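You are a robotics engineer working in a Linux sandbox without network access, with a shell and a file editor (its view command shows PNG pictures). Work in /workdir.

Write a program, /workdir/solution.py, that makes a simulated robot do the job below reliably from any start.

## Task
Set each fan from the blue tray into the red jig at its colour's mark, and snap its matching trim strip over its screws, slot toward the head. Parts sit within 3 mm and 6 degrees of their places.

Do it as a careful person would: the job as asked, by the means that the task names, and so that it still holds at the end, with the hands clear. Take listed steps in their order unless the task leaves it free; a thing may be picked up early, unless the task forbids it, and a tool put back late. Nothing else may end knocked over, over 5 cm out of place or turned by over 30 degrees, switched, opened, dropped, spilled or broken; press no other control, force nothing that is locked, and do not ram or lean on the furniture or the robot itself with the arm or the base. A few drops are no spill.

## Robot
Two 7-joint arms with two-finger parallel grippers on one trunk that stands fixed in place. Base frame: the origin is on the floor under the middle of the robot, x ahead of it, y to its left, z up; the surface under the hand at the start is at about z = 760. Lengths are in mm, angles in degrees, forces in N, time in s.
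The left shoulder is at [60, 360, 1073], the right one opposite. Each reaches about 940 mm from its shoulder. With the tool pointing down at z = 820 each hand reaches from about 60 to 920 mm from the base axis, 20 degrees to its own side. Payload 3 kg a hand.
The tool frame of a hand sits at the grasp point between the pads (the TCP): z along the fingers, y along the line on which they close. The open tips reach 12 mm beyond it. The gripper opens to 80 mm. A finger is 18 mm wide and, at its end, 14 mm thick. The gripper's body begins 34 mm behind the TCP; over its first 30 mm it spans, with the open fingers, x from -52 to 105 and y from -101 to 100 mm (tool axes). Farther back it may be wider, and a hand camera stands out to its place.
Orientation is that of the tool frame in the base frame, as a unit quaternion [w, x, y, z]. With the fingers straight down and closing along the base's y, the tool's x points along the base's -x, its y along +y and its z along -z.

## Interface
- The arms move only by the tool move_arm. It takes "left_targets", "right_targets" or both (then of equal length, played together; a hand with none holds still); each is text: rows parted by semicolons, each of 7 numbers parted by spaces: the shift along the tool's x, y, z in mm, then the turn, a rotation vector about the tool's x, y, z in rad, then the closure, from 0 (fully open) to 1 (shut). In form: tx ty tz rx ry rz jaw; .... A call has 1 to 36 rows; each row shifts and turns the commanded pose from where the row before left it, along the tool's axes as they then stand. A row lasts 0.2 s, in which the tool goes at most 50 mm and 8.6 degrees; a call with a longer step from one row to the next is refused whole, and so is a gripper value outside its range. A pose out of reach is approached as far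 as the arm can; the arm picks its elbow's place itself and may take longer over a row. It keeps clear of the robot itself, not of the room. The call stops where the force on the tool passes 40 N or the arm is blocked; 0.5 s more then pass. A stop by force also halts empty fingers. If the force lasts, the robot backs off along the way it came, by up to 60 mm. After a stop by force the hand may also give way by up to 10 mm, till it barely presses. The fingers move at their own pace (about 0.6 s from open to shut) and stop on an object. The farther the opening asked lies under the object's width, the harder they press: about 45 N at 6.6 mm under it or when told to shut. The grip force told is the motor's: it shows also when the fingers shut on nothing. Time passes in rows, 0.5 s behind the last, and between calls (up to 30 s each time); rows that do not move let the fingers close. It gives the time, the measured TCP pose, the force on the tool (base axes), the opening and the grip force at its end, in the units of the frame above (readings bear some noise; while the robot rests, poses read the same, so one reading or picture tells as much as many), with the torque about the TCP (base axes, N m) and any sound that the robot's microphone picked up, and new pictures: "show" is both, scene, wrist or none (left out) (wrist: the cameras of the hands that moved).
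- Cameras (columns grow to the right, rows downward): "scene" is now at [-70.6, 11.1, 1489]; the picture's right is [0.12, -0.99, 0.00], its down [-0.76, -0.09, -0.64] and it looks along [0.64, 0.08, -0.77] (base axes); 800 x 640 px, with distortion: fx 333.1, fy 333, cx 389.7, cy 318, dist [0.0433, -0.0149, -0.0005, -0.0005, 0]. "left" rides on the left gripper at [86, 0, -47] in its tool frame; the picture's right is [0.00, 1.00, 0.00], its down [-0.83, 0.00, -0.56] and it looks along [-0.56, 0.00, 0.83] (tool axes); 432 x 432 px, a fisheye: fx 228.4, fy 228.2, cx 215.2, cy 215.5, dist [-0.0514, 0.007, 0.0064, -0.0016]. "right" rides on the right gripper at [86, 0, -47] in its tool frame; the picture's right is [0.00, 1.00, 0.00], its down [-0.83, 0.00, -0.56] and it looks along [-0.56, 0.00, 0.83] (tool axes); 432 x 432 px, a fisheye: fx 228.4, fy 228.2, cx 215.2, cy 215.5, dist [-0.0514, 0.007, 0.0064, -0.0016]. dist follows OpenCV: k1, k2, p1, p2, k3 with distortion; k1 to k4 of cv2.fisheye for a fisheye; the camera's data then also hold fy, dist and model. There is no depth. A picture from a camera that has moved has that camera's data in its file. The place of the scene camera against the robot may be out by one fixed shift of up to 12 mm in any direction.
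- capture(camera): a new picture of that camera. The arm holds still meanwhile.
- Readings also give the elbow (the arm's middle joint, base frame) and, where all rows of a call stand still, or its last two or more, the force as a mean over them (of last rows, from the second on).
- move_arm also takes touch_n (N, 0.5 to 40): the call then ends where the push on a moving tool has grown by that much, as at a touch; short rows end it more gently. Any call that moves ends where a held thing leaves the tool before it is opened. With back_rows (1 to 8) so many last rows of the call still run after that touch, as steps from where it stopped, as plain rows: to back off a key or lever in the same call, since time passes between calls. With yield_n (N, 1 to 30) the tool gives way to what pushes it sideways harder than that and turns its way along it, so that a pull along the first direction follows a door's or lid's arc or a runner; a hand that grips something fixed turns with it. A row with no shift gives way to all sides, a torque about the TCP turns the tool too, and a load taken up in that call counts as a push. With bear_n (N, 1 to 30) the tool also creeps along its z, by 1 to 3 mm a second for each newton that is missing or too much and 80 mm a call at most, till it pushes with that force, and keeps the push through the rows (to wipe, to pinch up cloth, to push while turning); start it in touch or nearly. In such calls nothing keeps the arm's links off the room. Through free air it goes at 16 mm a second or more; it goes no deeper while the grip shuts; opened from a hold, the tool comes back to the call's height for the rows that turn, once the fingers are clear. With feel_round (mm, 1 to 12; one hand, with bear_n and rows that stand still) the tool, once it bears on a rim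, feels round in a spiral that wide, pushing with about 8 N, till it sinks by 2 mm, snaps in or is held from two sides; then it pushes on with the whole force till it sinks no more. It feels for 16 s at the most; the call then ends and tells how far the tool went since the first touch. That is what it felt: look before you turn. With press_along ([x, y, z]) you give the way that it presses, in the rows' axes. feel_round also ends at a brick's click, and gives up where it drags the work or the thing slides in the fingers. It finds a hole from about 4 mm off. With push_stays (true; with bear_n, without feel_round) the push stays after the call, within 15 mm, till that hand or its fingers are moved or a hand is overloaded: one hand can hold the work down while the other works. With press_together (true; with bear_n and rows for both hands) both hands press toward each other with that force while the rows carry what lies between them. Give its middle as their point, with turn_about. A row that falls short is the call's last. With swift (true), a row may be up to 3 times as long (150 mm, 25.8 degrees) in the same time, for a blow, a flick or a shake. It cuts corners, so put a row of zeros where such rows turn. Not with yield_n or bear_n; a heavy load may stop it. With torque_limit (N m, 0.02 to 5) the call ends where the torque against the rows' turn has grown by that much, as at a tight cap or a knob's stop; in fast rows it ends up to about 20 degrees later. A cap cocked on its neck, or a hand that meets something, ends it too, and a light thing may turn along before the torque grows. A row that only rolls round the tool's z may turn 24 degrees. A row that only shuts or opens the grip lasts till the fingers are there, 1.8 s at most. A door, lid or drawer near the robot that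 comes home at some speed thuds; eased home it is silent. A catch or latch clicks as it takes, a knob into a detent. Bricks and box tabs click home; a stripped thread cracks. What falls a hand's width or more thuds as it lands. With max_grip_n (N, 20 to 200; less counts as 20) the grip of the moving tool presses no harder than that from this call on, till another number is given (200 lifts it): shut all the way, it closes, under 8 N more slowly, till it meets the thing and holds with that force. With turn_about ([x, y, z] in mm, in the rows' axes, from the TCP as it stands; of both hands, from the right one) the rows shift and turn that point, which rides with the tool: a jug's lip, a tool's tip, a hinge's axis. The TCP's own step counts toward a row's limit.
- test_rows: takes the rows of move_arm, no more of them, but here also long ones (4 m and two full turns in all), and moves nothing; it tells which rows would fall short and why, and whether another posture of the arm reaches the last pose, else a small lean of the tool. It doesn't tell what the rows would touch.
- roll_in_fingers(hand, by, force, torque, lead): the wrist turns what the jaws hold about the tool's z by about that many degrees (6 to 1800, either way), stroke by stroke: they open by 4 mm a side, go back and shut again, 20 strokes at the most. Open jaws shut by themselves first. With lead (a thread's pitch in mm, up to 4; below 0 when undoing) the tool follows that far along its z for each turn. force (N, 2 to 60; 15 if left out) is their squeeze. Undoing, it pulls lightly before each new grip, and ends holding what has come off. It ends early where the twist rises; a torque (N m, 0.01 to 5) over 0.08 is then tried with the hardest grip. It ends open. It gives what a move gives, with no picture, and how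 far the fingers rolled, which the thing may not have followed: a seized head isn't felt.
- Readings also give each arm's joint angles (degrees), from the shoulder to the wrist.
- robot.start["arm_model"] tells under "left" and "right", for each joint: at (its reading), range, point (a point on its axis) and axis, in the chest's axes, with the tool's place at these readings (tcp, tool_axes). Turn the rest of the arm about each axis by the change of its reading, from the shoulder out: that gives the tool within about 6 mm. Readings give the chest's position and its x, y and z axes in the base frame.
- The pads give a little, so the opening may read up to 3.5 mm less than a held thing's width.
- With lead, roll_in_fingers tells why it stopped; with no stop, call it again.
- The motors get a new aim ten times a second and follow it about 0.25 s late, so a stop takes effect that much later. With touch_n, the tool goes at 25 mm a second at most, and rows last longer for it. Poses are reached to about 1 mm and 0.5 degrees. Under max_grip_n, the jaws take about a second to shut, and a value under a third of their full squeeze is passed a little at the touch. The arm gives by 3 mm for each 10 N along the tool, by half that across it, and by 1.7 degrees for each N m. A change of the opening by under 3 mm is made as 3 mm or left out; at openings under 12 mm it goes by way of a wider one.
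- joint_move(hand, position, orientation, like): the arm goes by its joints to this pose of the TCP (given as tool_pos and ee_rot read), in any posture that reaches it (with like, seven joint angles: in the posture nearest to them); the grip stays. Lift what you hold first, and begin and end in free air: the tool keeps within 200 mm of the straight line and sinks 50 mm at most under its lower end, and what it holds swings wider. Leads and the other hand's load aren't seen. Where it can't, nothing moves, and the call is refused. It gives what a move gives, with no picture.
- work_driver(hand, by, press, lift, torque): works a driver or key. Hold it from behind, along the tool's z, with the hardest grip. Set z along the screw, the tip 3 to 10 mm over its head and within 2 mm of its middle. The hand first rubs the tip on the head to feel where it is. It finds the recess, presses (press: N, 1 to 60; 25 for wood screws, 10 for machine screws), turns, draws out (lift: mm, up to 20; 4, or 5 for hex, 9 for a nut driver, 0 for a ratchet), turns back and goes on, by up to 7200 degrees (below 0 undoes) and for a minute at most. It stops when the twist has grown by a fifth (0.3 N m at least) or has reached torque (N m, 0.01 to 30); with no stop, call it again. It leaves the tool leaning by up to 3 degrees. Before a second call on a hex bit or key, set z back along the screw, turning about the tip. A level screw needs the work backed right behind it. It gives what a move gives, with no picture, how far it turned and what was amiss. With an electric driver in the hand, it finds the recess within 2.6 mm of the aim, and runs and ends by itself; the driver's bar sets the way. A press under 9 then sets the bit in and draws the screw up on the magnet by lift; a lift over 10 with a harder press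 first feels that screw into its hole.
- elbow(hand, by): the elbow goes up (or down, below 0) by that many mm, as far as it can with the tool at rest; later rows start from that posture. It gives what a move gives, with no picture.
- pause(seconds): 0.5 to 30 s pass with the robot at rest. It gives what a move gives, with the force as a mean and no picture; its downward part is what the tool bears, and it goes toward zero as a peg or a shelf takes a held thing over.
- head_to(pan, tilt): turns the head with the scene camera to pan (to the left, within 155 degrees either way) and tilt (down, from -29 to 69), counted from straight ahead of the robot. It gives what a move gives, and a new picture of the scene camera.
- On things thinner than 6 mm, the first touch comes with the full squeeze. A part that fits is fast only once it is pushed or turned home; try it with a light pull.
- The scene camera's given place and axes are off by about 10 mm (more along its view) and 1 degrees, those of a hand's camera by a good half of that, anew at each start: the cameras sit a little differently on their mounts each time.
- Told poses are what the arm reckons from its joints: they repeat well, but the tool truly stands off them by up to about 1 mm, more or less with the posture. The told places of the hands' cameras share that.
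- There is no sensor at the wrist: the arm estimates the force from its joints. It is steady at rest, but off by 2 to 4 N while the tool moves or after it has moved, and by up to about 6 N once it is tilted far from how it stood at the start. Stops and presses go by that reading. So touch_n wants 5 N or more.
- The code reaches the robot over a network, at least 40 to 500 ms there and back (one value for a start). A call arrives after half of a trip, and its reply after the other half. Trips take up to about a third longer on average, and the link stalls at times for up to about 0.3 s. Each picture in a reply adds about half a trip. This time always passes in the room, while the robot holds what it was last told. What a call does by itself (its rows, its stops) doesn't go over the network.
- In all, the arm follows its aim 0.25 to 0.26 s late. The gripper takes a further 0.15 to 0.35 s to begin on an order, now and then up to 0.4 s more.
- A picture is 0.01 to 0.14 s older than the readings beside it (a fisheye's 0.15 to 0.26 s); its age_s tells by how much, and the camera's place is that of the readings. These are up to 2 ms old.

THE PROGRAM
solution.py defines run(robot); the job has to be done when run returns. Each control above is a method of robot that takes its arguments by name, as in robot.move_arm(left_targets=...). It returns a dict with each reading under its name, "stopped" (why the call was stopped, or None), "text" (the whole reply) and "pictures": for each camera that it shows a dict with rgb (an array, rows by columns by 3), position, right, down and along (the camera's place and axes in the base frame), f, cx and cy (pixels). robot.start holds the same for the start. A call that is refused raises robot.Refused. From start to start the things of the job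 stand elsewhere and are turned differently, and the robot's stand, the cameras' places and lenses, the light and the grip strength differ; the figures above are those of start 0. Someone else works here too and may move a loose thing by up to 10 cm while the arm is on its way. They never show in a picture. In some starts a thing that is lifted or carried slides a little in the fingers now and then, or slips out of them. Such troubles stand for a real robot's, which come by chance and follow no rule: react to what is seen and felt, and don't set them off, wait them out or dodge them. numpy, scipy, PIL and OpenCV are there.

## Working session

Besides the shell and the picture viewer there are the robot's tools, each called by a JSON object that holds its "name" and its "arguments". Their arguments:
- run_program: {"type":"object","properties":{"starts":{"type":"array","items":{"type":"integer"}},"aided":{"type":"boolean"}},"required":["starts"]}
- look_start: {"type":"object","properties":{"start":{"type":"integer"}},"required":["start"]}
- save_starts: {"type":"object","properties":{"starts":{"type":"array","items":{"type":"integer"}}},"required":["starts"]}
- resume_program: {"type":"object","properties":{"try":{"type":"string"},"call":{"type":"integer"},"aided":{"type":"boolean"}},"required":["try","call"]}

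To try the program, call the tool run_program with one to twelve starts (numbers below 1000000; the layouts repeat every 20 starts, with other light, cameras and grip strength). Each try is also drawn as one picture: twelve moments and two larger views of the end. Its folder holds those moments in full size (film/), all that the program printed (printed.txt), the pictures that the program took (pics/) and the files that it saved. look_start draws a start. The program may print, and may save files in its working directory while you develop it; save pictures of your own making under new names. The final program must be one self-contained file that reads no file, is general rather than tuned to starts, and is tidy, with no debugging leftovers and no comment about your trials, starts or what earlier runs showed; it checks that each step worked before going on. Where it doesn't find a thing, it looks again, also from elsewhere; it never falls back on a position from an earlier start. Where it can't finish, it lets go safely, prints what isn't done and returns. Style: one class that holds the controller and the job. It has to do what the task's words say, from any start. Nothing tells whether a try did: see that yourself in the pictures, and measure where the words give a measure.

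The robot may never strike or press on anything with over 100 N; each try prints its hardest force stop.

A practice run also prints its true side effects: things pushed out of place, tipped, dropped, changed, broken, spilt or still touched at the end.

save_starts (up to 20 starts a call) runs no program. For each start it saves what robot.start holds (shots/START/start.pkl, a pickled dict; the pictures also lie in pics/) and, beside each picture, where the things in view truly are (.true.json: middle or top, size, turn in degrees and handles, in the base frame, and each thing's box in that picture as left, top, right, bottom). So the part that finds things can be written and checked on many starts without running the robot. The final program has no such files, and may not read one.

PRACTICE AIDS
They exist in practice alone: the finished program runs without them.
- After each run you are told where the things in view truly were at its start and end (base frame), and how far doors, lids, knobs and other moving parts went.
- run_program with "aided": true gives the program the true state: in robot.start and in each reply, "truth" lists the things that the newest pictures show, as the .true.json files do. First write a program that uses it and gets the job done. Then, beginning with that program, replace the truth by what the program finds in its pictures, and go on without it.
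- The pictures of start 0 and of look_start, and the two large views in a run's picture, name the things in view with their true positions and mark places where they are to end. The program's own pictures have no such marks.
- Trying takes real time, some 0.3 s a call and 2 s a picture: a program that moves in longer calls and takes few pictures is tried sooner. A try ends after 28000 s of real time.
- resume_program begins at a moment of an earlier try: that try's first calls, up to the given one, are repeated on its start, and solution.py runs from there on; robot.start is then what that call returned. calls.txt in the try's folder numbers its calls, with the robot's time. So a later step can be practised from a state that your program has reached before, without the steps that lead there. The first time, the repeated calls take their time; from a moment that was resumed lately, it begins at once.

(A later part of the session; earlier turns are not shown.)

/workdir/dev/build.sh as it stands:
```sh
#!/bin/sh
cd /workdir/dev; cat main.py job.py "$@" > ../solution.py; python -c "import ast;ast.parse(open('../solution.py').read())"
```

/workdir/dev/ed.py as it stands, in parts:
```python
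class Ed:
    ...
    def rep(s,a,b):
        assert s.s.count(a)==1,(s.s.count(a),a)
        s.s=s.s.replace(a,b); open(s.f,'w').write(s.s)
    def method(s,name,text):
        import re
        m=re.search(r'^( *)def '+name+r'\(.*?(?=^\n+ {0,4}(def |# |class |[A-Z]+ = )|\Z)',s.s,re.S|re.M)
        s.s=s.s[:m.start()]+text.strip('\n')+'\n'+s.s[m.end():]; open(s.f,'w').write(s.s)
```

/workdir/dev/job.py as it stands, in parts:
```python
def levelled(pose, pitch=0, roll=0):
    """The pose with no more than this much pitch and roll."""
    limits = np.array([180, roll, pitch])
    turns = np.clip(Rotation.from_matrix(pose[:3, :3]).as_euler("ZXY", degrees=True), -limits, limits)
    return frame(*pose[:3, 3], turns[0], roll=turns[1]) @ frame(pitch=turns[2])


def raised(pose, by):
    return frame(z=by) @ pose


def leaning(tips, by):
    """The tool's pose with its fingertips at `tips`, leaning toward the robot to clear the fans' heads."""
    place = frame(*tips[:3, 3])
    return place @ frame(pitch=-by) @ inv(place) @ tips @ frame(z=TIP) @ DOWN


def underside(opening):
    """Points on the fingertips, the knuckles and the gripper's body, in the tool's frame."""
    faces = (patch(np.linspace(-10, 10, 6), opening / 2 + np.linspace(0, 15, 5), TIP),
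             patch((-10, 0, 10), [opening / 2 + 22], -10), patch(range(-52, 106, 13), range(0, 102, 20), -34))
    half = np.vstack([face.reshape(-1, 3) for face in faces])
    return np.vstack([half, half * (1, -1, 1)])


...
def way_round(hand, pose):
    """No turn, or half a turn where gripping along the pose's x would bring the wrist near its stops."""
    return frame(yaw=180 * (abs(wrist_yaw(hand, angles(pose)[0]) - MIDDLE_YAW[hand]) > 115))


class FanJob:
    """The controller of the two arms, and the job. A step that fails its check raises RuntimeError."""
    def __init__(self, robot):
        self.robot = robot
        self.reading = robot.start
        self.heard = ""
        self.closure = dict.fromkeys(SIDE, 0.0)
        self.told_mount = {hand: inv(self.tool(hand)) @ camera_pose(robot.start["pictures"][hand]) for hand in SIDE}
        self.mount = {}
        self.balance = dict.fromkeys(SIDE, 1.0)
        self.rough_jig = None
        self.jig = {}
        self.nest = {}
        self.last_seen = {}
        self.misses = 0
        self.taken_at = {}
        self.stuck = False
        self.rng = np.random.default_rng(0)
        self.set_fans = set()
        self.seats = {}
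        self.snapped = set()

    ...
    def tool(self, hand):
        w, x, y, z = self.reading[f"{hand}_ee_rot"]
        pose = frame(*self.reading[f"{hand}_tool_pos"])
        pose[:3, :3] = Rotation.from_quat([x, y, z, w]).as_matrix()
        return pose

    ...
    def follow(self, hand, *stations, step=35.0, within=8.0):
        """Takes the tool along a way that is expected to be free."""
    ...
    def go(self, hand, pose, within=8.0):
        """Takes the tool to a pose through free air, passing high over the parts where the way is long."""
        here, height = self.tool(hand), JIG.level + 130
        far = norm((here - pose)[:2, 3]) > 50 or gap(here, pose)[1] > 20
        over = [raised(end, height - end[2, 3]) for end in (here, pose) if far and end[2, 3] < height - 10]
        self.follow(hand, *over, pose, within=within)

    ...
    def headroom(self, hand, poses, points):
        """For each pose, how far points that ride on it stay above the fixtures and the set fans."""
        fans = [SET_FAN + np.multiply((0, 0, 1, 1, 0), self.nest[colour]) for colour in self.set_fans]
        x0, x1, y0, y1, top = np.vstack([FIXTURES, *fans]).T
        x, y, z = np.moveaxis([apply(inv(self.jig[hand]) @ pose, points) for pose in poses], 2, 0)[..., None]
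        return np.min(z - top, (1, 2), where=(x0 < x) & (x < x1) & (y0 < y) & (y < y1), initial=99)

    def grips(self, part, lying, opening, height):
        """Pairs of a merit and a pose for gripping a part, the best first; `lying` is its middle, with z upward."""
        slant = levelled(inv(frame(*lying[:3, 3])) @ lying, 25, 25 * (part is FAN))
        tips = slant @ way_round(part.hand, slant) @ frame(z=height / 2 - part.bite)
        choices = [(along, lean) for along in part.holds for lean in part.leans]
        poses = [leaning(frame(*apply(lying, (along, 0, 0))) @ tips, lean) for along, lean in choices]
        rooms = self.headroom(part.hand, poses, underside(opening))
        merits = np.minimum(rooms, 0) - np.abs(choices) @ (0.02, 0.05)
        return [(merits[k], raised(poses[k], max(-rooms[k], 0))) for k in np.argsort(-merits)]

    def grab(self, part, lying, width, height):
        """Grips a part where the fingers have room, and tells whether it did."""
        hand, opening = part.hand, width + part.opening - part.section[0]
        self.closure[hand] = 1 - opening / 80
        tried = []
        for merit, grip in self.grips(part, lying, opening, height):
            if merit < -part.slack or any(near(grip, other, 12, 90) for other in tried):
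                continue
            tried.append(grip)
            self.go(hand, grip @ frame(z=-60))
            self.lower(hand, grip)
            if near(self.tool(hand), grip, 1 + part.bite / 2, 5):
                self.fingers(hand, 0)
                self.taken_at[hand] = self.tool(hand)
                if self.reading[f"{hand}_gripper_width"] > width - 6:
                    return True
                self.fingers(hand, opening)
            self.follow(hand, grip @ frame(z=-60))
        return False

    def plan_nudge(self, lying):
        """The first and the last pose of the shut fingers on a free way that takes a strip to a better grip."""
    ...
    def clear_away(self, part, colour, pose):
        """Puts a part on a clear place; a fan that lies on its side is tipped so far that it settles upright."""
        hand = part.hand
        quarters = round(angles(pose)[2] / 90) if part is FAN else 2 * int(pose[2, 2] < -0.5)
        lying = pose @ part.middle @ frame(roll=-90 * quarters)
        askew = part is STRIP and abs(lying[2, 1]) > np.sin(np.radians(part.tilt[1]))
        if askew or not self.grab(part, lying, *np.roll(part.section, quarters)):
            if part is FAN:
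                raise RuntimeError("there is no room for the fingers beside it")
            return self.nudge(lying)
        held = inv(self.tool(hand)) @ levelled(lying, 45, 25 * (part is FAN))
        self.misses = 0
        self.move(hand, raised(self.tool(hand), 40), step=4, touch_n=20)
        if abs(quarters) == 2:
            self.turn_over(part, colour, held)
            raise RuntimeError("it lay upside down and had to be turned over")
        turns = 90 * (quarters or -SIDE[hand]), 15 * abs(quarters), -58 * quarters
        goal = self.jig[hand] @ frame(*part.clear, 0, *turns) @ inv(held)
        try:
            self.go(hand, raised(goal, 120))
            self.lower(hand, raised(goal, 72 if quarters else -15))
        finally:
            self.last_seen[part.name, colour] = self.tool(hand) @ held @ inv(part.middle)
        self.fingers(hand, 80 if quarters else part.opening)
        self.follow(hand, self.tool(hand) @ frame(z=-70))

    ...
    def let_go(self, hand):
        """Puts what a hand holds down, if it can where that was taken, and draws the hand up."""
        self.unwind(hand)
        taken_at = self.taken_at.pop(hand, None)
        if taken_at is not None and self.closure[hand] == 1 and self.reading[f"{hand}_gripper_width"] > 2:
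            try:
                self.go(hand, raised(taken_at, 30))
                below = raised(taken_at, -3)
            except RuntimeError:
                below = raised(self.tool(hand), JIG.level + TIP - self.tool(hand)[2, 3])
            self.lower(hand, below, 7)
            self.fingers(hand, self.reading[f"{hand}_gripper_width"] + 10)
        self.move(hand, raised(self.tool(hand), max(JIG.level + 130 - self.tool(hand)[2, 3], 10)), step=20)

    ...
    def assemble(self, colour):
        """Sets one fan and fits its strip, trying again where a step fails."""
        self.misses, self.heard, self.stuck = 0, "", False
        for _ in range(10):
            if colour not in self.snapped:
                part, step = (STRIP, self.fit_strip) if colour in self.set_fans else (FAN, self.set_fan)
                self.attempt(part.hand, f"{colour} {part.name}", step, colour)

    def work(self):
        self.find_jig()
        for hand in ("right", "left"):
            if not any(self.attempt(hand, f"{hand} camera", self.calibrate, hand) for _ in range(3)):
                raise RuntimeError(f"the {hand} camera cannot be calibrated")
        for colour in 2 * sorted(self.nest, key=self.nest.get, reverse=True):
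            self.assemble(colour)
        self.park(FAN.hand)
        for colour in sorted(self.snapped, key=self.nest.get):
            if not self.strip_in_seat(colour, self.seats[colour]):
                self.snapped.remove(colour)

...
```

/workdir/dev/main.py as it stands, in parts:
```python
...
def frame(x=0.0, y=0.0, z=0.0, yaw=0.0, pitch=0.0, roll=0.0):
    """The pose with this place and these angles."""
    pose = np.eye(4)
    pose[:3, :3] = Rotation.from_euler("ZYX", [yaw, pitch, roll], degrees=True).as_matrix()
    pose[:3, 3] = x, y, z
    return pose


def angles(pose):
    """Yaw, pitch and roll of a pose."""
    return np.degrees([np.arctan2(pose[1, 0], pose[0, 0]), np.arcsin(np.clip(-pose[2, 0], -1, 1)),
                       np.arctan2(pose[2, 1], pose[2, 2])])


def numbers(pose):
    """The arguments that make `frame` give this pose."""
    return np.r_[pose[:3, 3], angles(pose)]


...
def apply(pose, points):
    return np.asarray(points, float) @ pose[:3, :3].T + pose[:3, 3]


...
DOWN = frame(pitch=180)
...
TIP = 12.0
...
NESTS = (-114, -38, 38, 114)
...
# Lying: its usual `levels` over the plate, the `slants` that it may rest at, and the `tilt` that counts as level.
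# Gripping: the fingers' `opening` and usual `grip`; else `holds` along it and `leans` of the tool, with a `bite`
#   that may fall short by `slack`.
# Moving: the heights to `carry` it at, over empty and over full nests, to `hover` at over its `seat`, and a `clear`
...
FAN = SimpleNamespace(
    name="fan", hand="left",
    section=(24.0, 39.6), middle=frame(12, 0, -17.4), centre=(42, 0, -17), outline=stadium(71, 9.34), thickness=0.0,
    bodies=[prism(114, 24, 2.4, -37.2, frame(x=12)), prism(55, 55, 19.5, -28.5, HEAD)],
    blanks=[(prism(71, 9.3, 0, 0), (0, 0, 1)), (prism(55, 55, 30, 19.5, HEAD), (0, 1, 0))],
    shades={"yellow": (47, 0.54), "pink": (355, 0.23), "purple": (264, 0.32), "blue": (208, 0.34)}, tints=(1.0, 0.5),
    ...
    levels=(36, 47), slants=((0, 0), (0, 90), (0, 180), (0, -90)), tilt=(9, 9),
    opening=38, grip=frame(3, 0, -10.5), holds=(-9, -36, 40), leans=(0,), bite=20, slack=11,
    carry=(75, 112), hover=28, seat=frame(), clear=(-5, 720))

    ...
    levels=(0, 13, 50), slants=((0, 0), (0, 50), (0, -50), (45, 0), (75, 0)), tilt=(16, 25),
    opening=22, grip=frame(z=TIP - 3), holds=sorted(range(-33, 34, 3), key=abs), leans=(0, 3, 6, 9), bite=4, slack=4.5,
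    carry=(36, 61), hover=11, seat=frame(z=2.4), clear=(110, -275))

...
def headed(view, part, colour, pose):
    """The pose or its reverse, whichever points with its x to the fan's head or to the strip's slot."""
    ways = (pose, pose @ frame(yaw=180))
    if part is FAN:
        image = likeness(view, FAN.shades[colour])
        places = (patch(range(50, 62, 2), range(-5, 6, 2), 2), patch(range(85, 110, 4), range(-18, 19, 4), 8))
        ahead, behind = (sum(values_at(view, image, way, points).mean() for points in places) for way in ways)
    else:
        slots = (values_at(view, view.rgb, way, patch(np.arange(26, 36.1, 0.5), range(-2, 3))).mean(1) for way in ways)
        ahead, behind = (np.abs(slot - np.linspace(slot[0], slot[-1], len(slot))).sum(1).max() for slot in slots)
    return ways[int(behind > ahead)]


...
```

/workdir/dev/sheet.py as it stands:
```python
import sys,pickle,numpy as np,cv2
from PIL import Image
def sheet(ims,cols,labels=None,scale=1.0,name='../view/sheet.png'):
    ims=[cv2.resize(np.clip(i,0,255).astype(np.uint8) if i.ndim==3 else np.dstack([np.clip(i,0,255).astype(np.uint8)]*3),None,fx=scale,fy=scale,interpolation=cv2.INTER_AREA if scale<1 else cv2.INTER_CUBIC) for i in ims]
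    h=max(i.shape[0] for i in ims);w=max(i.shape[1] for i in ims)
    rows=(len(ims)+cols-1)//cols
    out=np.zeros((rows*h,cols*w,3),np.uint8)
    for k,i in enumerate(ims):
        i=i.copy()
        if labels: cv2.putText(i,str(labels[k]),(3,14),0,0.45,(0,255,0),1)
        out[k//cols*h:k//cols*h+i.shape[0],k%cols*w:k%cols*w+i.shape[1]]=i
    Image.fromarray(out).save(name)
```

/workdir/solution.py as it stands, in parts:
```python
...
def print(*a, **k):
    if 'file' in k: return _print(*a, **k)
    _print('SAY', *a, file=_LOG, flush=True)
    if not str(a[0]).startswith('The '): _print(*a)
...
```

```bash
cd /workdir/dev; sed -n 365,406p ../runs/028_start98/log.txt | cut -c1-260;  sed -n 1077,1112p ../runs/028_start98/log.txt | cut -c1-260; cat show.py
```

```text
DROP ('fan', 'yellow') at [-16. -31.  65. -90.] next picture 94
#280 t=748.8 l fingers [-16.3 -32.4  67.7] F=[-2.0, -1.4, 7.2] w=3.8    q=[25, 39, 26, 103, -24, 42, -26]
SAY The yellow fan: practice drop.
#281 t=750.3 l  [-16.4 -26.2 127.1] F=[0.9, -1.1, 0.9] w=0.0 err [   8.9 -254.6   71.2  -88.4    3.     0.1] stopped in row 4 (left hand): the held thing left the tool; the comman  q=[22, 32, 29, 105, -20, 47, -26]
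#282 t=754.6 l  [-15.2 -27.2  68.3] F=[1.5, -0.6, 3.4] w=0.0 err [ 1.3 -1.  57.6  0.   0.1  0.1] stopped in row 18 (left hand): the force on the tool changed by as muc  q=[25, 38, 26, 104, -24, 42, -24]
#283 t=756.7 l fingers<let_go [-16.1 -27.   68.2] F=[2.9, -0.9, 4.3] w=10.1    q=[25, 38, 26, 104, -24, 42, -24]
#284 t=758.5 l let_go [-15.7 -26.6 127.7] F=[1.3, -1.0, 0.8] w=10.1 err [ 0.3  0.4 -1.   0.   0.1  0.1]   q=[23, 32, 29, 105, -20, 47, -26]
#285 t=761.9 l  [ -22.1 -140.6  191. ] F=[-0.1, -1.9, 1.1] w=10.1 err [-0.7  0.3  1.1 -0.1 -0.1  0. ]   q=[45, 40, 13, 77, -10, 64, 60]
#286 picture 94 look_down<find<pick<set_fan
#287 t=765.5 l  [-21.5  -1.1 188.8] F=[0.9, -0.9, 1.8] w=10.1 err [-0.3 -0.2 -1.2  0.2  0.2 -0.2]   q=[35, 21, 14, 109, -6, 51, 51]
#288 picture 95 look_down<find<pick<set_fan
#289 t=768.9 l  [ 23.  -71.2 190.3] F=[0.2, -0.3, 0.5] w=10.1 err [-0.7 -0.2  0.4  0.1 -0.2 -0. ]   q=[39, 35, 12, 86, -8, 60, 54]
#290 picture 96 look_down<find<pick<set_fan
  locate fan yellow [94, 95, 96] round [-17. -71.  25.] 150 [ -9.04 -21.57  48.72 -92.81  -7.31 -15.15] 0.94
  identify fan yellow [94, 95, 96] round [-17. -71.  25.] 150 [ -9.39 -24.23  49.37 -93.38  -7.33 -19.72]
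#291 t=775.3 l  [   7.4 -137.6  134.3] F=[-0.3, -1.6, 0.6] w=10.1 err [ 0.1 -0.  -0.6 -0.1  0.   0.3]   q=[45, 48, 12, 73, -10, 61, 58]
#292 picture 97 look_down<find<pick<set_fan
#293 t=778.9 l  [  7.8   3.3 134.6] F=[1.5, -2.0, 1.2] w=10.1 err [ 0.2  0.9 -0.4 -0.2  0.2 -0.1]   q=[34, 28, 12, 106, -8, 47, 50]
#294 picture 98 look_down<find<pick<set_fan
#295 t=782.2 l  [ 52.2 -68.4 134.1] F=[0.4, -1.4, 1.9] w=10.1 err [-0.3 -0.7 -0.8 -0.2 -0.1  0.1]   q=[38, 42, 11, 82, -9, 57, 52]
#296 picture 99 look_down<find<pick<set_fan
  locate fan yellow [97, 98, 99] round [-18. -68.  25.] 50 [ -9.35 -21.48  48.9  -93.16  -8.08 -14.58] 0.95
  identify fan yellow [97, 98, 99] round [-18. -68.  25.] 50 [ -8.96 -23.7   48.75 -93.16  -6.61 -20.14]
SAY The yellow fan: there is no room for the fingers beside it.
#297 t=788.7 l let_go [ 52.5 -68.1 144.7] F=[0.4, -1.8, 0.5] w=38.0 err [ 0.   0.1  0.1 -0.   0.   0. ]   q=[38, 41, 11, 82, -9, 58, 51]
#298 t=790.5 l  [ -21.9 -137.2  190.2] F=[0.6, -0.7, 1.5] w=38.0 err [ 0.1 -0.3  0.2  0.3 -0.1 -0. ]   q=[46, 40, 13, 78, -9, 63, 60]
#299 picture 100 look_down<find<pick<set_fan
#300 t=794.3 l  [-21.5   3.3 189.4] F=[1.3, -1.4, 0.5] w=38.0 err [ 0.3  0.2 -0.6 -0.1  0.2 -0.2]   q=[35, 20, 13, 110, -5, 51, 50]
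#301 picture 101 look_down<find<pick<set_fan
#302 t=797.6 l  [ 23.4 -67.4 190.2] F=[-0.2, -2.0, 2.2] w=38.0 err [ 0.3 -0.4  0.3 -0.1  0.2  0.1]   q=[39, 34, 12, 87, -8, 60, 53]
#303 picture 102 look_down<find<pick<set_fan
  locate fan yellow [100, 101, 102] round [-17. -67.  25.] 150 [ -9.37 -21.66  48.79 -92.81  -7.59 -14.86] 0.95
  identify fan yellow [100, 101, 102] round [-17. -67.  25.] 150 [ -9.31 -23.92  49.35 -93.26  -6.9  -19.4 ]
#304 t=804.1 l  [   7.4 -137.5  134. ] F=[0.4, -0.4, 0.8] w=38.0 err [-0.2 -0.3 -0.9  0.3 -0.2  0.2]   q=[45, 47, 11, 73, -10, 60, 58]
#305 picture 103 look_down<find<pick<set_fan
#306 t=807.8 l  [  8.4   2.7 134.9] F=[1.1, -1.9, -0.8] w=38.0 err [ 0.5 -0.1 -0.1 -0.2  0.1 -0. ]   q=[35, 28, 11, 106, -7, 47, 50]
#307 picture 104 look_down<find<pick<set_fan
#308 t=811.2 l  [ 52.8 -67.3 134.7] F=[-0.2, -1.6, 0.4] w=38.0 err [-0.   0.  -0.2  0.2  0.  -0.1]   q=[39, 42, 10, 82, -8, 56, 51]
#309 picture 105 look_down<find<pick<set_fan
  locate fan yellow [103, 104, 105] round [-17. -67.  25.] 50 [ -8.95 -21.56  49.46 -93.37  -7.73 -14.87] 0.94
  identify fan yellow [103, 104, 105] round [-17. -67.  25.] 50 [ -8.94 -23.83  48.98 -93.2   -6.68 -20.24]
SAY The yellow fan: there is no room for the fingers beside it.
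SAY The purple fan: the left arm does not reach there.
#814 t=2140.9 l  [-11.4 755.2  38.9] F=[0.1, -2.9, -0.3] w=23.9 err [ -6.3   1.  -14.4   0.3   0.3   0. ]   q=[-7, 27, -26, 129, 26, 31, -157]
#815 t=2142.3 l  [ -4.1 754.2  53.5] F=[1.3, -1.5, -1.4] w=23.9 err [ 1.   0.1  0.2 -0.1  0.4  0.3]   q=[-6, 26, -27, 129, 24, 33, -155]
#816 t=2145.2 l  [ -5.7 754.9  21.4] F=[0.2, -0.9, 0.7] w=23.9 err [-0.6  0.7  1.1 -0.1 -0.2 -0.3] stopped in row 10 (left hand): the force on the tool changed by as muc  q=[-9, 30, -23, 128, 28, 30, -159]
#817 t=2147.4 l fingers<let_go [ -5.6 754.9  21.4] F=[0.1, -1.3, 1.2] w=33.8    q=[-9, 30, -23, 128, 28, 30, -159]
#818 t=2149.7 l let_go [ -6.2 754.7 129.5] F=[1.4, -2.1, -1.6] w=33.8 err [-0.8 -0.1  0.3 -0.   0.   0. ]   q=[-4, 15, -30, 130, 15, 41, -149]
#819 t=2156.1 l  [ -22.9 -137.7  186.5] F=[2.1, -1.4, -0.2] w=33.8 err [-1.1 -0.7 -3.5 -0.2  0.   0. ]   q=[53, 39, 3, 78, -2, 63, 56]
#820 picture 311 look_down<find<pick<set_fan
#821 t=2159.8 l  [-21.4   3.5 191.6] F=[1.8, -1.7, 1.2] w=33.8 err [ 0.1  0.5  1.6  0.2 -0.1  0.2]   q=[46, 19, 2, 110, -1, 51, 48]
#822 picture 312 look_down<find<pick<set_fan
#823 t=2163.2 l  [ 22.9 -67.4 190. ] F=[-0.6, -0.7, 0.1] w=33.8 err [-0.5 -0.3  0.1  0.3  0.   0. ]   q=[47, 34, 2, 87, -1, 59, 50]
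#824 picture 313 look_down<find<pick<set_fan
  locate fan yellow [311, 312, 313] round [-17. -67.  25.] 150 [-29.44 -82.68  46.23 -90.1    0.35  -0.72] 0.91
  identify fan yellow [311, 312, 313] round [-17. -67.  25.] 150 [-29.54 -84.11  46.16 -90.27   0.15  -6.71]
#825 t=2169.7 l  [  -7.9 -195.6  134.8] F=[0.5, -1.3, 2.0] w=33.8 err [-1.3  0.6 -0.1 -0.2 -0.  -0.1]   q=[55, 58, 3, 54, -3, 69, 57]
#826 picture 314 look_down<find<pick<set_fan
#827 t=2173.3 l  [ -4.8 -56.6 135.3] F=[2.2, -0.7, -0.7] w=33.8 err [ 1.6 -0.4  0.3 -0.2 -0.  -0.1]   q=[49, 33, 1, 97, 0, 50, 50]
#828 picture 315 look_down<find<pick<set_fan
#829 t=2176.7 l  [  38.1 -125.6  134.4] F=[1.1, -1.7, 0.2] w=33.8 err [-0.4  0.7 -0.4  0.3  0.2  0.2]   q=[50, 49, 1, 69, -1, 62, 51]
#830 picture 316 look_down<find<pick<set_fan
  locate fan yellow [314, 315, 316] round [ -32. -126.   25.] 50 [-29.8  -80.53  44.96 -90.87  -2.4    1.38] 0.93
  identify fan yellow [314, 315, 316] round [ -32. -126.   25.] 50 [-29.94 -83.9   47.09 -90.57  -0.4   -0.59]
#831 t=2184.7 l  [ -30.5 -122.   105.9] F=[1.4, -1.6, 2.6] w=38.0 err [-0.3 -0.  -0.7 -0.3 -0.1  0.2]   q=[41, 44, 17, 86, -15, 53, -28]
#832 picture 317 approach<pick<set_fan
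  detect approach<pick<set_fan fan yellow 317 [-30.17 -83.88  46.14 -90.54  -1.22  -0.16]
#833 t=2188.0 l  [-29.4 -87.6 111.7] F=[1.0, -1.7, 0.8] w=38.0 err [ 0.7 -0.4 -0.   0.1 -0.  -0.2]   q=[37, 38, 18, 96, -14, 48, -30]
#834 t=2191.5 l  [-31.1 -87.   67.7] F=[1.6, -1.4, 0.0] w=38.0 err [-0.9  0.1  1.   0.1 -0.  -0.2]   q=[38, 42, 17, 96, -15, 44, -29]
#835 picture 318 approach<pick<set_fan
  measure approach<pick<set_fan fan yellow [317, 318] pose [-30.06 -83.69  46.87 -90.53  -0.16  -0.06] vs guess [-0.18  0.11  0.73  0.02  1.06  0.06] 0.99
#836 t=2195.9 l  [-30.3 -86.8  36.5] F=[0.1, -0.9, 1.7] w=38.0 err [-0.2 -0.1  0.1  0.  -0.   0.2]   q=[39, 46, 16, 94, -16, 43, -28]
#837 t=2198.1 l fingers<take<pick [-30.2 -86.8  36.6] F=[0.7, -0.7, 2.0] w=23.9    q=[39, 46, 16, 93, -16, 43, -28]
#838 picture 319 in_hand<in_hand<take<pick
  held take<pick<set_fan fan yellow vs guess [ 0.2   0.03  0.07  0.16  0.29 -0.02]
#839 t=2206.0 l  [-23.2 -37.9  64.7] F=[0.9, -1.5, -1.1] w=23.9 err [-0.1  0.2 -0.3 -0.4 -0.1  0.3]   q=[50, 36, 0, 104, 0, 40, 50]
#840 picture 320 in_hand<in_hand<after_slide<set_fan
  held after_slide<set_fan<assemble fan yellow vs guess [ 0.08 -0.   -0.08 -0.06  0.08  0.02]
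import sys,pickle,glob
from sheet import *
R=pickle.load(open(glob.glob('../runs/'+sys.argv[1]+'/log.pkl')[0],'rb'))
idx=[]
for a in sys.argv[2].split(','):
    if '-' in a: x,y=a.split('-');idx+=list(range(int(x),min(int(y)+1,len(R))))
    else: idx.append(int(a))
sc=float(sys.argv[3]) if len(sys.argv)>3 else 0.7
sheet([255*(np.clip(R[i]['pic']['rgb']*R[i]['balance'],0,255)/255)**0.8 for i in idx],min(len(idx),int(1900/(432*sc))),[f"{i} {R[i]['who'][5:35]}" for i in idx],sc)
```

```bash
cd /workdir/dev; grep -n "#142 " ../runs/028_start82/log.txt | cut -c1-20; awk '/^#12[0-9] |^#13[0-9] |^#14[0-6] /{p=1} p{print} /^#147 /{exit}' ../runs/028_start82/log.txt | grep -v picture | cut -c1-230 | tail -32; cat exp_res.py; cat state.py
```

```text
193:#142 t=316.6 l  
#120 t=268.2 r fingers<lay_strip<fit_strip [-26.  113.2  61.8] F=[-0.4, 0.7, 3.2] w=20.4    q=[29, 41, 5, 96, -5, 43, 37]
#121 t=269.2 r  [-26.7 113.2  80.9] F=[0.7, -0.1, 1.0] w=20.2 err [-0.7  0.  -0.9 -0.   0.1 -0.1]   q=[29, 38, 5, 97, -5, 45, 37]
#122 t=270.4 r  [  8.8 114.  115.1] F=[-0.1, 1.9, 0.3] w=20.2 err [-0.3  0.2  0.4 -0.2 -0.  -0.1]   q=[28, 40, 5, 88, -4, 52, 35]
#124 t=272.7 r  [-25.7 114.2  82.2] F=[0.8, 1.6, 0.6] w=20.2 err [ 0.2  0.1  0.5  0.2 -0.1  0. ]   q=[29, 39, 5, 96, -5, 45, 36]
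  measure strip_in_seat<lay_strip<fit_strip strip pink [45, 46] pose [-25.73 114.24  51.18  -0.18   0.61  -0.01] vs guess [ 0.17  0.19  0.48  0.27  0.61 -0.01] 0.99
#126 t=275.8 r fingers<press<fit_strip [-25.6 114.1  82.1] F=[0.7, 1.6, 0.6] w=0.0    q=[29, 39, 5, 96, -5, 45, 36]
#127 t=276.9 r  [-36.  114.   71.5] F=[2.1, 1.0, 1.7] w=0.0 err [-0.1 -0.1 -0.2 -0.1  0.3  0. ]   q=[29, 38, 5, 98, -5, 44, 37]
#128 t=281.1 r press [-34.9 115.2  61.8] F=[1.4, 1.1, 2.0] w=0.0 err [ 1.   1.1 14.1 -0.1 -0.3  0.1] stopped in row 17 (right hand): the force on the tool changed by as mu ['heard: snap'] q=[29, 40, 5, 98, -5, 42, 37]
#129 t=282.3 r  [-34.5 115.2  90.9] F=[-0.1, -0.1, -1.1] w=0.0 err [ 0.4  0.  -0.9  0.  -0.   0.1]   q=[29, 36, 5, 99, -5, 45, 37]
#130 t=287.0 r  [-152.6 -400.1  272.1] F=[-0.2, 0.5, 1.0] w=0.0 err [ 1.2  0.3  0.8 -0.2 -0.1 -0.1]   q=[-1, -13, -16, 137, -4, 55, -14]
#131 t=289.1 l  [ -0.5 319.6 211. ] F=[-2.2, 1.9, 0.5] w=37.9 err [-0.5  0.2  0.1 -0.1  0.   0.1]   q=[18, 16, -5, 112, 2, 52, 12]
  detect survey<pick<set_fan fan blue 47 [-22.38 465.06  39.37  -7.78  -1.69   0.03]
#133 t=292.6 l  [ 15.4 459.5  98.4] F=[0.5, 1.9, -0.1] w=37.9 err [ 0.1 -0.2 -0.4  0.   0.   0. ]   q=[6, 27, -7, 115, 5, 39, -11]
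  detect approach<pick<set_fan fan blue 48 [-21.61 467.03  38.52  -9.13  -3.16   0.25]
#135 t=294.9 l  [-18.2 466.2 105. ] F=[-1.6, 1.2, 0.7] w=37.9 err [-0.1 -0.   0.8 -0.  -0.2  0.1]   q=[6, 20, -6, 125, 5, 32, -13]
#136 t=298.1 l  [-17.6 466.6  58.8] F=[-1.9, 0.4, 3.0] w=37.9 err [ 0.5  0.2 -0.4 -0.   0.1 -0.4]   q=[4, 26, -5, 124, 7, 27, -15]
  measure approach<pick<set_fan fan blue [48, 49] pose [-21.49 467.13  38.29  -9.13  -3.28   0.3 ] vs guess [ 0.09  0.12 -0.24  0.   -0.13  0.14] 1.0
#138 t=301.6 l  [-18.2 466.7  27.4] F=[-1.6, 0.1, 1.0] w=37.9 err [-0.3  0.1 -0.5 -0.   0.2  0.2]   q=[4, 31, -5, 123, 7, 23, -15]
#139 t=303.6 l fingers<take<pick [-18.2 466.8  27.4] F=[-1.8, 0.0, 1.1] w=23.9    q=[4, 31, -5, 123, 7, 23, -15]
  held take<pick<set_fan fan blue vs guess [-0.36  0.24  0.12  0.21  0.01  0.13]
#141 t=312.3 l fingers [-16.4 242.6 100.7] F=[-0.7, 1.5, 0.0] w=23.9 err [  6.9 205.   35.8 -90.1   0.1   0.2]   q=[11, 28, 10, 113, -8, 40, -64]
SAY The blue fan: practice drop.
#142 t=316.6 l  [-13.9 465.4  79.5] F=[-5.0, 0.1, 3.1] w=23.7 err [ 4.3 -1.2 22.1  0.2 -2.   0.4] stopped in row 18 (left hand): the force on the tool passed its limit   q=[5, 24, -5, 125, 4, 26, -12]
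#143 t=317.7 l  [-14.  466.1  79.2] F=[-3.9, 0.5, 0.3] w=23.8 err [-0.1  0.7 66.2  0.1 -0.   0.1] stopped in row 3 (left hand): the force on the tool changed by as much  q=[5, 24, -5, 125, 4, 26, -12]
#144 t=319.6 l fingers<let_go [-14.2 466.   79.4] F=[-3.4, 1.9, -0.1] w=33.7    q=[4, 24, -5, 125, 5, 26, -13]
#145 t=321.0 l let_go [-14.3 465.8 130.4] F=[-1.0, -0.1, -0.1] w=33.7 err [-0.1 -0.1 -0.6  0.  -0.   0. ]   q=[5, 17, -6, 125, 4, 32, -12]
#146 t=323.9 l  [-22.  132.9 189.2] F=[-1.3, -0.2, 0.4] w=33.7 err [-0.5 -0.2 -1.2 -0.3  0.5  0.2]   q=[28, 26, 2, 100, -1, 55, 30]
def run(robot):
    j = _resume(robot); j.set_fans = set(SET); j.snapped = set(SNAPPED)
    for k, six in SEEN.items(): j.last_seen[k] = j.jig['left'] @ frame(*six)
    try:
        for colour in TODO: j.assemble(colour)
        print(j.snapped)
    finally: _pk.dump(_REC, open('log.pkl', 'wb'))
# usage: state.py run  -> prints python that restores the calibration of that run
import sys,pickle,glob,numpy as np
R=pickle.load(open(glob.glob(f'../runs/{sys.argv[1]}/log.pkl')[0],'rb'))
S={}
for x in R: S[x['hand']]=dict(mount=(np.linalg.inv(x['tool'])@x['pose']).tolist(),jig=x['jig'].tolist(),balance=np.asarray(x['balance']).tolist())
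print('_STATE =',S)
print('''
def _resume(robot):
    robot.start.setdefault("pictures", {})
    for h in SIDE: robot.start["pictures"].setdefault(h, dict(position=[0,0,0], right=[1,0,0], down=[0,1,0], along=[0,0,1]))
    j = FanJob(robot)
    for h, s in _STATE.items():
        j.mount[h] = np.array(s["mount"]); j.jig[h] = np.array(s["jig"]); j.balance[h] = np.array(s["balance"])
        j.closure[h] = float(np.clip(1 - robot.start[h + "_gripper_width"] / 80, 0, 1))
    j.nest = dict(zip(("purple", "yellow", "blue", "pink"), NESTS))
    return j
''')
```

```bash
cd /workdir/dev; cp main.py main_v6.py; cp job.py job_v6.py; cat > /tmp/e.py <<'EOF'
from ed import Ed
j=Ed('job.py')
j.method('grips','''    def grips(self, part, lying, opening, height):
        """Ways to grip a part, the best first, each as its merit, the tool's pose and the part's pose once gripped.

        `lying` is the pose of the part's middle, with z upward.
        """
        choices = [(along, lean, roll) for along in part.holds for lean in part.leans for roll in part.rolls]
        poses = []
        for along, lean, roll in choices:
            slant = levelled(inv(frame(*lying[:3, 3])) @ lying, 25, roll)
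            tips = slant @ way_round(part.hand, slant) @ frame(z=height / 2 - part.bite)
            poses.append(leaning(frame(*apply(lying, (along, 0, 0))) @ tips, lean))
        rooms = self.headroom(part.hand, poses, underside(opening))
        merits = np.minimum(rooms, 0) - np.abs(np.subtract(choices, (0, 0, part.rolls[0]))) @ (0.02, 0.05, 0.05)
        return [(merits[k], raised(poses[k], max(-rooms[k], 0)), levelled(lying, 45, choices[k][2]))
                for k in np.argsort(-merits)]
''')
j.rep('''"""Grips a part where the fingers have room, and tells whether it did."""''','''"""Grips a part where the fingers have room, and gives the pose of its middle in the tool's frame, or None."""''')
j.rep("for merit, grip in self.grips(part, lying, opening, height):","for merit, grip, gripped in self.grips(part, lying, opening, height):")
j.rep('''> width - 6:
                    return True''','''> width - 6:
                    return inv(self.tool(hand)) @ gripped''')
j.rep('''            self.follow(hand, grip @ frame(z=-60))
        return False''','''            self.follow(hand, grip @ frame(z=-60))
        return None''')
j.rep('''        if askew or not self.grab(part, lying, *np.roll(part.section, quarters)):
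''','''        held = None if askew else self.grab(part, lying, *np.roll(part.section, quarters))
        if held is None:
''')
j.rep('''        held = inv(self.tool(hand)) @ levelled(lying, 45, 25 * (part is FAN))
''','')
j.rep("self.go(hand, raised(taken_at, 30))","self.go(hand, raised(taken_at, 70))")
m=Ed('main.py')
m.rep("""else `holds` along it and `leans` of the tool, with a `bite`
#   that may fall short by `slack`.""","""else `holds` along it, `leans` of the tool and `rolls` up to
#   which the tool follows it, with a `bite` that may fall short by `slack`.""")
m.rep("opening=38, grip=frame(3, 0, -10.5), holds=(-9, -36, 40), leans=(0,), bite=20, slack=11,","opening=38, grip=frame(3, 0, -10.5),\n    holds=(-9, -36, 40), leans=(0,), rolls=(25, 15, 5), bite=20, slack=11,")
m.rep("opening=22, grip=frame(z=TIP - 3), holds=sorted(range(-33, 34, 3), key=abs), leans=(0, 3, 6, 9), bite=4, slack=4.5,","opening=22, grip=frame(z=TIP - 3),\n    holds=sorted(range(-33, 34, 3), key=abs), leans=(0, 3, 6, 9), rolls=(0,), bite=4, slack=4.5,")
EOF
cat ed.py; PYTHONPATH=. python /tmp/e.py; ./build.sh; cat > /tmp/t.py <<'EOF'
import sys,time; sys.path.insert(0,'/workdir')
from solution import *
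j=FanJob.__new__(FanJob); j.jig={'left':frame(600,0,767),'right':frame(600,0,767)}; j.nest=dict(zip(("purple", "yellow", "blue", "pink"), NESTS)); j.set_fans={'pink','blue'}; j.rng=np.random.default_rng(0)
for six in ([-9,-24,49,-93,-7,-20],[-9,-21.5,49,-93,-7.6,-15]):
    pose=j.jig['left']@frame(*six); lying=pose@FAN.middle
    for m,g,l in j.grips(FAN,lying,38,39.6): print(round(m,1), numbers(inv(j.jig['left'])@g@DOWN).round(), angles(l).round())
t=time.time(); j.plan_nudge(j.jig['left']@frame(-15,17,17,91,-6,-1)); print(time.time()-t)
EOF
python /tmp/t.py; grep -n "^#28[0-4] \|^#27[89] " ../runs/028_start98/log.txt | cut -c1-60; grep -n "758\.\|761\." ../runs/028_start98/calls.txt | cut -c1-100
```

```text
class Ed:
    def __init__(s,f): s.f=f; s.s=open(f).read()
    def rep(s,a,b):
        assert s.s.count(a)==1,(s.s.count(a),a)
        s.s=s.s.replace(a,b); open(s.f,'w').write(s.s)
    def method(s,name,text):
        import re
        m=re.search(r'^( *)def '+name+r'\(.*?(?=^\n+ {0,4}(def |# |class |[A-Z]+ = )|\Z)',s.s,re.S|re.M)
        s.s=s.s[:m.start()]+text.strip('\n')+'\n'+s.s[m.end():]; open(s.f,'w').write(s.s)
-1.5 [-14. -27.  45. -95.  -7.  -5.] [-95.  -7.  -5.]
-1.8 [-17. -76.  51. -95.  -7.  -5.] [-95.  -7.  -5.]
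-7.0 [-13.  -0.  47. -95.  -7.  -5.] [-95.  -7.  -5.]
-12.0 [-15. -76.  61. -94.  -7. -15.] [-94.  -7. -15.]
-15.8 [-12. -27.  60. -94.  -7. -15.] [-94.  -7. -15.]
-18.8 [-14. -76.  68. -93.  -7. -20.] [-93.  -7. -20.]
-21.2 [-11.  -1.  61. -94.  -7. -15.] [-94.  -7. -15.]
-22.6 [-11. -28.  67. -93.  -7. -20.] [-93.  -7. -20.]
-28.0 [-10.  -1.  68. -93.  -7. -20.] [-93.  -7. -20.]
-1.8 [-15. -73.  51. -94.  -8.  -5.] [-94.  -8.  -5.]
-2.6 [-13. -25.  46. -94.  -8.  -5.] [-94.  -8.  -5.]
-8.5 [-11.   2.  48. -94.  -8.  -5.] [-94.  -8.  -5.]
-12.0 [-13. -74.  62. -93.  -8. -15.] [-93.  -8. -15.]
-12.5 [-13. -74.  62. -93.  -8. -15.] [-93.  -8. -15.]
-16.2 [-11. -25.  60. -93.  -8. -15.] [-93.  -8. -15.]
-16.7 [-11. -25.  60. -93.  -8. -15.] [-93.  -8. -15.]
-22.0 [ -9.   2.  62. -93.  -8. -15.] [-93.  -8. -15.]
-22.5 [ -9.   2.  62. -93.  -8. -15.] [-93.  -8. -15.]
0.4766716957092285
362:#278 picture 93 in_hand<in_hand<take<pick
364:#279 t=743.3 l  [-16.1  85.8 101.2] F=[-0.1, -0.2, -0.7]
366:#280 t=748.8 l fingers [-16.3 -32.4  67.7] F=[-2.0, -1.4
368:#281 t=750.3 l  [-16.4 -26.2 127.1] F=[0.9, -1.1, 0.9] w
369:#282 t=754.6 l  [-15.2 -27.2  68.3] F=[1.5, -0.6, 3.4] w
370:#283 t=756.7 l fingers<let_go [-16.1 -27.   68.2] F=[2.9
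371:#284 t=758.5 l let_go [-15.7 -26.6 127.7] F=[1.3, -1.0, 
386:386 758.5 s move_arm
387:387 761.9 s move_arm
950:950 1758.6 s move_arm
```

```bash
cd /workdir/dev; python state.py 028_start98 > st.py; cat > cfg.py <<'EOF'
SET=['pink','blue']; SNAPPED=['pink','blue']; TODO=['yellow']; SEEN={('fan','yellow'):(-16,-31,65,-90)}
EOF
./build.sh debug.py cfg.py st.py exp_res.py
```

```text
(no output)
```

{"name": "resume_program", "arguments": {"try": "028_start98", "call": 386, "aided": true}}

```text
start 98: the program ran to its end; ended at 966 s after 107 calls; force stops 0; side effects: none; picture: runs/029_start98/film.png
truly, at the start (base frame, mm): pink tray fan middle [514.0, 201.0, 789.0], turned 1.0 degrees; blue tray fan middle [511.0, 349.0, 789.0], turned 1.0 degrees; yellow tray fan middle [515.0, 127.0, 789.0], turned 1.0 degrees; purple tray fan middle [512.0, 275.0, 789.0], turned 1.0 degrees; pink trim strip middle [495.0, -353.0, 777.0], turned 0.0 degrees; blue trim strip middle [495.0, -441.0, 777.0], turned 0.0 degrees; yellow trim strip middle [495.0, -309.0, 777.0], turned 0.0 degrees; purple trim strip middle [495.0, -397.0, 777.0], turned 0.0 degrees; trim strip middle [715.0, 215.0, 801.0], turned 0.0 degrees; carton flap middle [777.0, -210.0, 950.0], turned to -0.0 degrees (shut 0.0, open 150.0); finished hand fan middle [726.0, 215.0, 783.0], turned 0.0 degrees; trim strip middle [715.0, 40.0, 801.0], turned 0.0 degrees; finished hand fan middle [726.0, 40.0, 783.0], turned 0.0 degrees; fan impeller middle [815.0, 208.0, 788.0], turned to 0.0 degrees (shut 0.0, open 360.0); fan head middle [814.0, 215.0, 788.0], turned to 0.0 degrees (shut 0.0, open 80.0); fan tray middle [514.0, 238.0, 767.0], turned -89.0 degrees
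truly, at the end (base frame, mm): pink tray fan middle [518.0, 14.0, 797.0], turned 0.0 degrees; blue tray fan middle [518.0, -62.0, 797.0], turned 0.0 degrees; yellow tray fan middle [518.0, -138.0, 797.0], turned 0.0 degrees; purple tray fan middle [513.0, 276.0, 789.0], turned 1.0 degrees; pink trim strip middle [477.0, 14.0, 813.0], turned 0.0 degrees; blue trim strip middle [477.0, -62.0, 813.0], turned 0.0 degrees; yellow trim strip middle [477.0, -138.0, 813.0], turned 1.0 degrees; purple trim strip middle [495.0, -397.0, 777.0], turned 0.0 degrees; fan tray middle [515.0, 240.0, 767.0], turned -89.0 degrees; trim strip middle [715.0, 40.0, 801.0], turned 0.0 degrees; fan carton middle [780.0, -100.0, 855.0], turned -90.0 degrees; fan carton middle [780.0, -210.0, 855.0], turned -90.0 degrees; finished hand fan middle [726.0, 40.0, 783.0], turned 0.0 degrees; carton flap middle [777.0, -210.0, 950.0], turned to -0.0 degrees (shut 0.0, open 150.0); trim strip middle [715.0, 215.0, 801.0], turned 0.0 degrees; finished hand fan middle [726.0, 215.0, 783.0], turned 0.0 degrees
truly, parts that move: carton flap turns from 0 (shut) to 150 (open) degrees: -0 at the start, -0 to 125 on the way, -0 at the end; fan impeller turns from 0 (shut) to 360 (open) degrees: 0 at the start, 0 to 0 on the way, 0 at the end; fan head turns from 0 (shut) to 80 (open) degrees: 0 at the start, 0 to 0 on the way, 0 at the end; carton flap turns from 0 (shut) to 150 (open) degrees: -0 at the start, -0 to -0 on the way, -0 at the end; carton flap turns from 0 (shut) to 150 (open) degrees: 125 at the start, 125 to 125 on the way, 125 at the end; top pedestal drawer slides from 0 (shut) to 455 (open) mm: 0 at the start, 0 to 0 on the way, 0 at the end; fan head turns from 0 (shut) to 80 (open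) degrees: 0 at the start, 0 to 0 on the way, 0 at the end; fan head turns from 0 (shut) to 80 (open) degrees: 0 at the start, 0 to 0 on the way, 0 at the end
{'blue', 'yellow', 'pink'}
```

```bash
cd /workdir/dev; python dg.py '029_start98' v; python dg.py '028_start81' | head -50
```

```text
== 029_start98
    id 3 -9 -24 50 -93 -7 -16
      grab w=23.9
    id 9 -4 732 33 -90 -3 -3
      take w=23.9
      take w=13.3
  {'blue', 'yellow', 'pink'}
== 028_start81
DROP fan pink at [-14. 326. 102. -37.] 14
  pink fan: practice drop.
    id 17 -24 381 13 -10 -9 -90
  pink fan: there is no room for the fingers beside it.
    id 23 -24 381 14 -10 -9 -87
  pink fan: there is no room for the fingers beside it.
    id 29 -24 381 14 -10 -9 -86
  pink fan: there is no room for the fingers beside it.
    id 35 -24 381 13 -10 -9 -91
  pink fan: there is no room for the fingers beside it.
    id 41 -24 381 13 -10 -9 -89
  pink fan: there is no room for the fingers beside it.
    id 47 -23 382 13 -10 -9 -87
  pink fan: there is no room for the fingers beside it.
    id 53 -24 381 13 -10 -9 -91
  pink fan: there is no room for the fingers beside it.
    id 59 -24 381 13 -10 -10 -90
  pink fan: there is no room for the fingers beside it.
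    id 65 -23 381 12 -10 -9 -90
  pink fan: there is no room for the fingers beside it.
  purple fan: something is in the fingers' way.
    id 106 -6 400 37 3 -3 0
  purple fan: something is in the fingers' way.
    id 114 -6 400 37 3 -3 1
    id 120 -6 733 32 -90 -3 -6
DROP strip purple at [ -15. -114. 69. 90.] 136
  purple strip: practice drop.
    id 139 -51 -296 8 0 -15 -9
    id 151 -21 378 11 -10 -9 -93
    id 157 -54 753 32 -78 -3 -6
  unwind left [-36, 73, 78, 112, -78, 74, 72] [2, -16, -1, 142, 0, 55, 1
```

```bash
cd /workdir/dev; python show.py 028_start81 17-19,151 0.9; grep -v picture ../runs/028_start81/log.txt | sed -n 40,62p | cut -c1-230
```

```text
SAY The pink fan: practice drop.
#38 t=91.1 l let_go [-14.2 326.1 129.4] F=[0.8, 1.7, -1.0] w=0.0 err [-0.4  0.  -0.6  0.  -0.   0. ]   q=[-2, 13, 10, 132, -3, 34, -26]
#39 t=92.9 l  [ 13.4 233.6 190.8] F=[1.0, 0.4, 0.5] w=0.0 err [ 0.4  0.3  0.7  0.3  0.1 -0.1]   q=[9, 14, 9, 118, -3, 48, 20]
#41 t=95.8 l  [ 13.6 373.9 190.9] F=[2.2, 0.2, 0.1] w=0.0 err [ 0.5  0.6  0.8  0.2  0.1 -0.2]   q=[0, 10, 4, 124, -1, 46, 4]
#43 t=98.4 l  [ 57.8 303.  189.2] F=[1.7, -0.2, -0.3] w=0.0 err [-0.2 -0.3 -0.9 -0.3  0.1  0.3]   q=[4, 18, 6, 112, -3, 50, 12]
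  locate fan pink [14, 15, 16] round [ 18. 303.  25.] 150 [-23.15 383.28  12.65  -9.95  -9.89 -78.88] 0.71
  identify fan pink [14, 15, 16] round [ 18. 303.  25.] 150 [-24.07 382.7   31.28  -9.66  -9.44 -82.59]
#45 t=103.7 l  [ 39.4 288.6 134.9] F=[0.9, -0.2, 0.1] w=0.0 err [ 0.1 -0.4 -0.2 -0.2 -0.3 -0.2]   q=[6, 21, 6, 118, -3, 41, 14]
#47 t=106.7 l  [ 39.  429.7 135.8] F=[0.5, -0.3, -0.6] w=0.0 err [-0.4  0.7  0.7  0.1  0.2  0.3]   q=[-4, 19, 2, 120, -2, 41, -1]
#49 t=109.4 l  [ 84.  359.3 135.1] F=[1.6, 0.3, -0.9] w=0.0 err [-0.3  0.3  0.   0.1 -0.2 -0.1]   q=[1, 26, 4, 110, -2, 45, 6]
  locate fan pink [17, 18, 19] round [ 14. 359.  25.] 50 [-23.91 380.95  12.93 -10.21  -8.99 -89.71] 0.71
  identify fan pink [17, 18, 19] round [ 14. 359.  25.] 50 [-23.91 380.95  12.93 -10.21  -8.99 -89.71]
#51 t=115.3 l  [-34.3 364.8  77.6] F=[1.4, 1.2, -0.1] w=53.2 err [-0.4  0.   1.  -0.2  0.1  0.2]   q=[-1, 16, 5, 141, -3, 14, -3]
#52 t=117.8 l  [-30.  363.4  51.8] F=[0.0, -0.4, 1.6] w=53.1 err [-5.4  0.  34.5 -0.2  0.2  0.2] stopped in row 9 (left hand): the force on the tool changed by as much  q=[0, 20, 4, 140, -4, 12, -2]
#53 t=118.8 l  [-34.5 365.7  75.9] F=[0.5, 0.2, -0.7] w=53.2 err [-0.6  0.9 -0.7  0.5 -0.1 -0.4]   q=[-1, 16, 6, 142, -2, 14, -4]
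#54 t=119.8 l  [-59.7 369.5  73.2] F=[1.2, 1.3, 0.0] w=53.2 err [ 0.5  0.   0.9 -0.2 -0.   0.1]   q=[-1, 14, 5, 146, -3, 11, -4]
#55 t=122.1 l  [-55.8 368.4  50.1] F=[0.3, -0.7, 2.5] w=53.2 err [-4.9  0.3 37.  -0.2 -0.2  0.4] stopped in row 9 (left hand): the force on the tool changed by as much  q=[0, 18, 4, 145, -5, 8, -2]
#56 t=123.1 l  [-60.3 370.2  71.8] F=[1.4, 0.3, -1.3] w=53.2 err [-0.1  0.7 -0.5 -0.2  0.4 -0.2]   q=[-2, 14, 6, 146, -2, 12, -4]
#57 t=125.7 l  [ 12.8 356.5  84.1] F=[-0.2, -0.7, 0.6] w=53.2 err [-0.9  0.3 -0.1  0.4 -0.1 -0.2]   q=[-1, 20, 6, 132, -4, 19, -2]
#58 t=128.6 l  [ 19.6 355.8  53.9] F=[0.1, -0.4, 1.7] w=53.2 err [-3.4  1.  29.   0.4 -0.3  0.4] stopped in row 11 (left hand): the force on the tool changed by as muc  q=[1, 25, 4, 130, -6, 16, 0]
#59 t=129.6 l  [ 12.6 356.3  82.9] F=[1.0, -0.1, 0.2] w=53.2 err [-1.1  0.1 -1.3  0.   0.2 -0.1]   q=[-1, 20, 6, 132, -4, 19, -2]
SAY The pink fan: there is no room for the fingers beside it.
#60 t=131.0 l let_go [ 12.6 356.  130.4] F=[0.7, 0.9, -0.5] w=53.2 err [ 0.  -0.2  0.4  0.   0.   0. ]   q=[-2, 14, 7, 132, -2, 25, -3]
```

View /workdir/view/sheet.png

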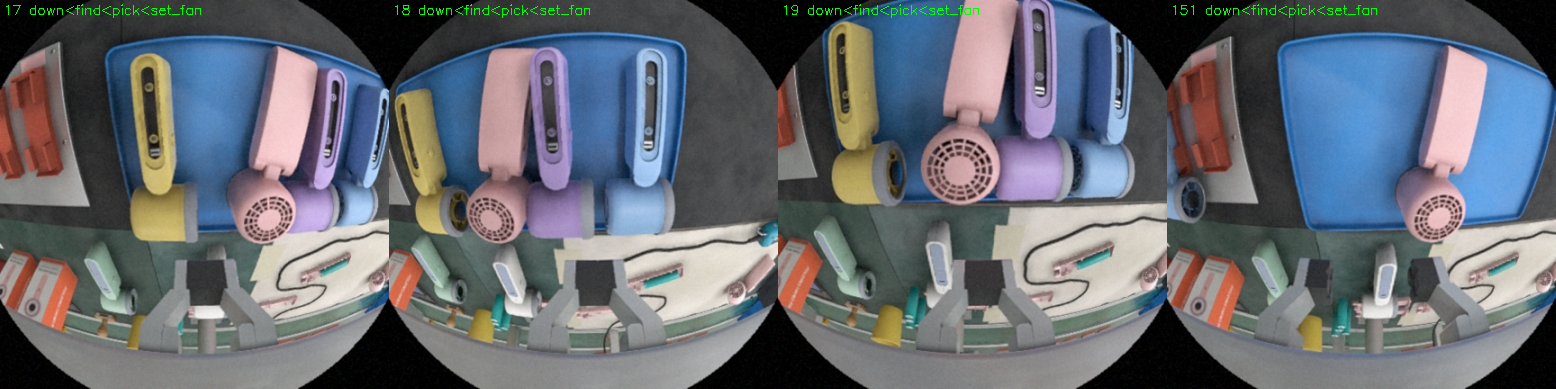

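```bash
cd /workdir/dev; cat > /tmp/e.py <<'EOF'
from ed import Ed
j=Ed('job.py')
j.rep('''            if part is FAN:
                raise RuntimeError("there is no room''','''            if part is FAN:
                self.hemmed_in += 1
                raise RuntimeError("there is no room''')
j.rep('''        """Sets one fan and fits its strip, trying again where a step fails."""
        self.misses, self.heard, self.stuck = 0, "", False
        for _ in range(10):
            if colour not in self.snapped:''','''        """Sets one fan and fits its strip, trying again where a step fails. A fan that is hemmed in has to wait."""
        self.misses, self.hemmed_in, self.heard, self.stuck = 0, 0, "", False
        for _ in range(10):
            if colour not in self.snapped and self.hemmed_in < 2:''')
j.rep('''        self.misses = 0
        self.taken_at = {}''','''        self.misses = 0
        self.hemmed_in = 0
        self.taken_at = {}''')
j.rep("for colour in 2 * sorted(","for colour in 3 * sorted(")
EOF
PYTHONPATH=. python /tmp/e.py; echo 'DROP={"fan":0.7,"trim strip":0.4}; DROP_SEED=21' > cfg.py; ./build.sh debug.py cfg.py drops.py; awk 'length>120' main.py job.py; python -m pyflakes ../solution.py 2>/dev/null | head
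```

```text
(no output)
```

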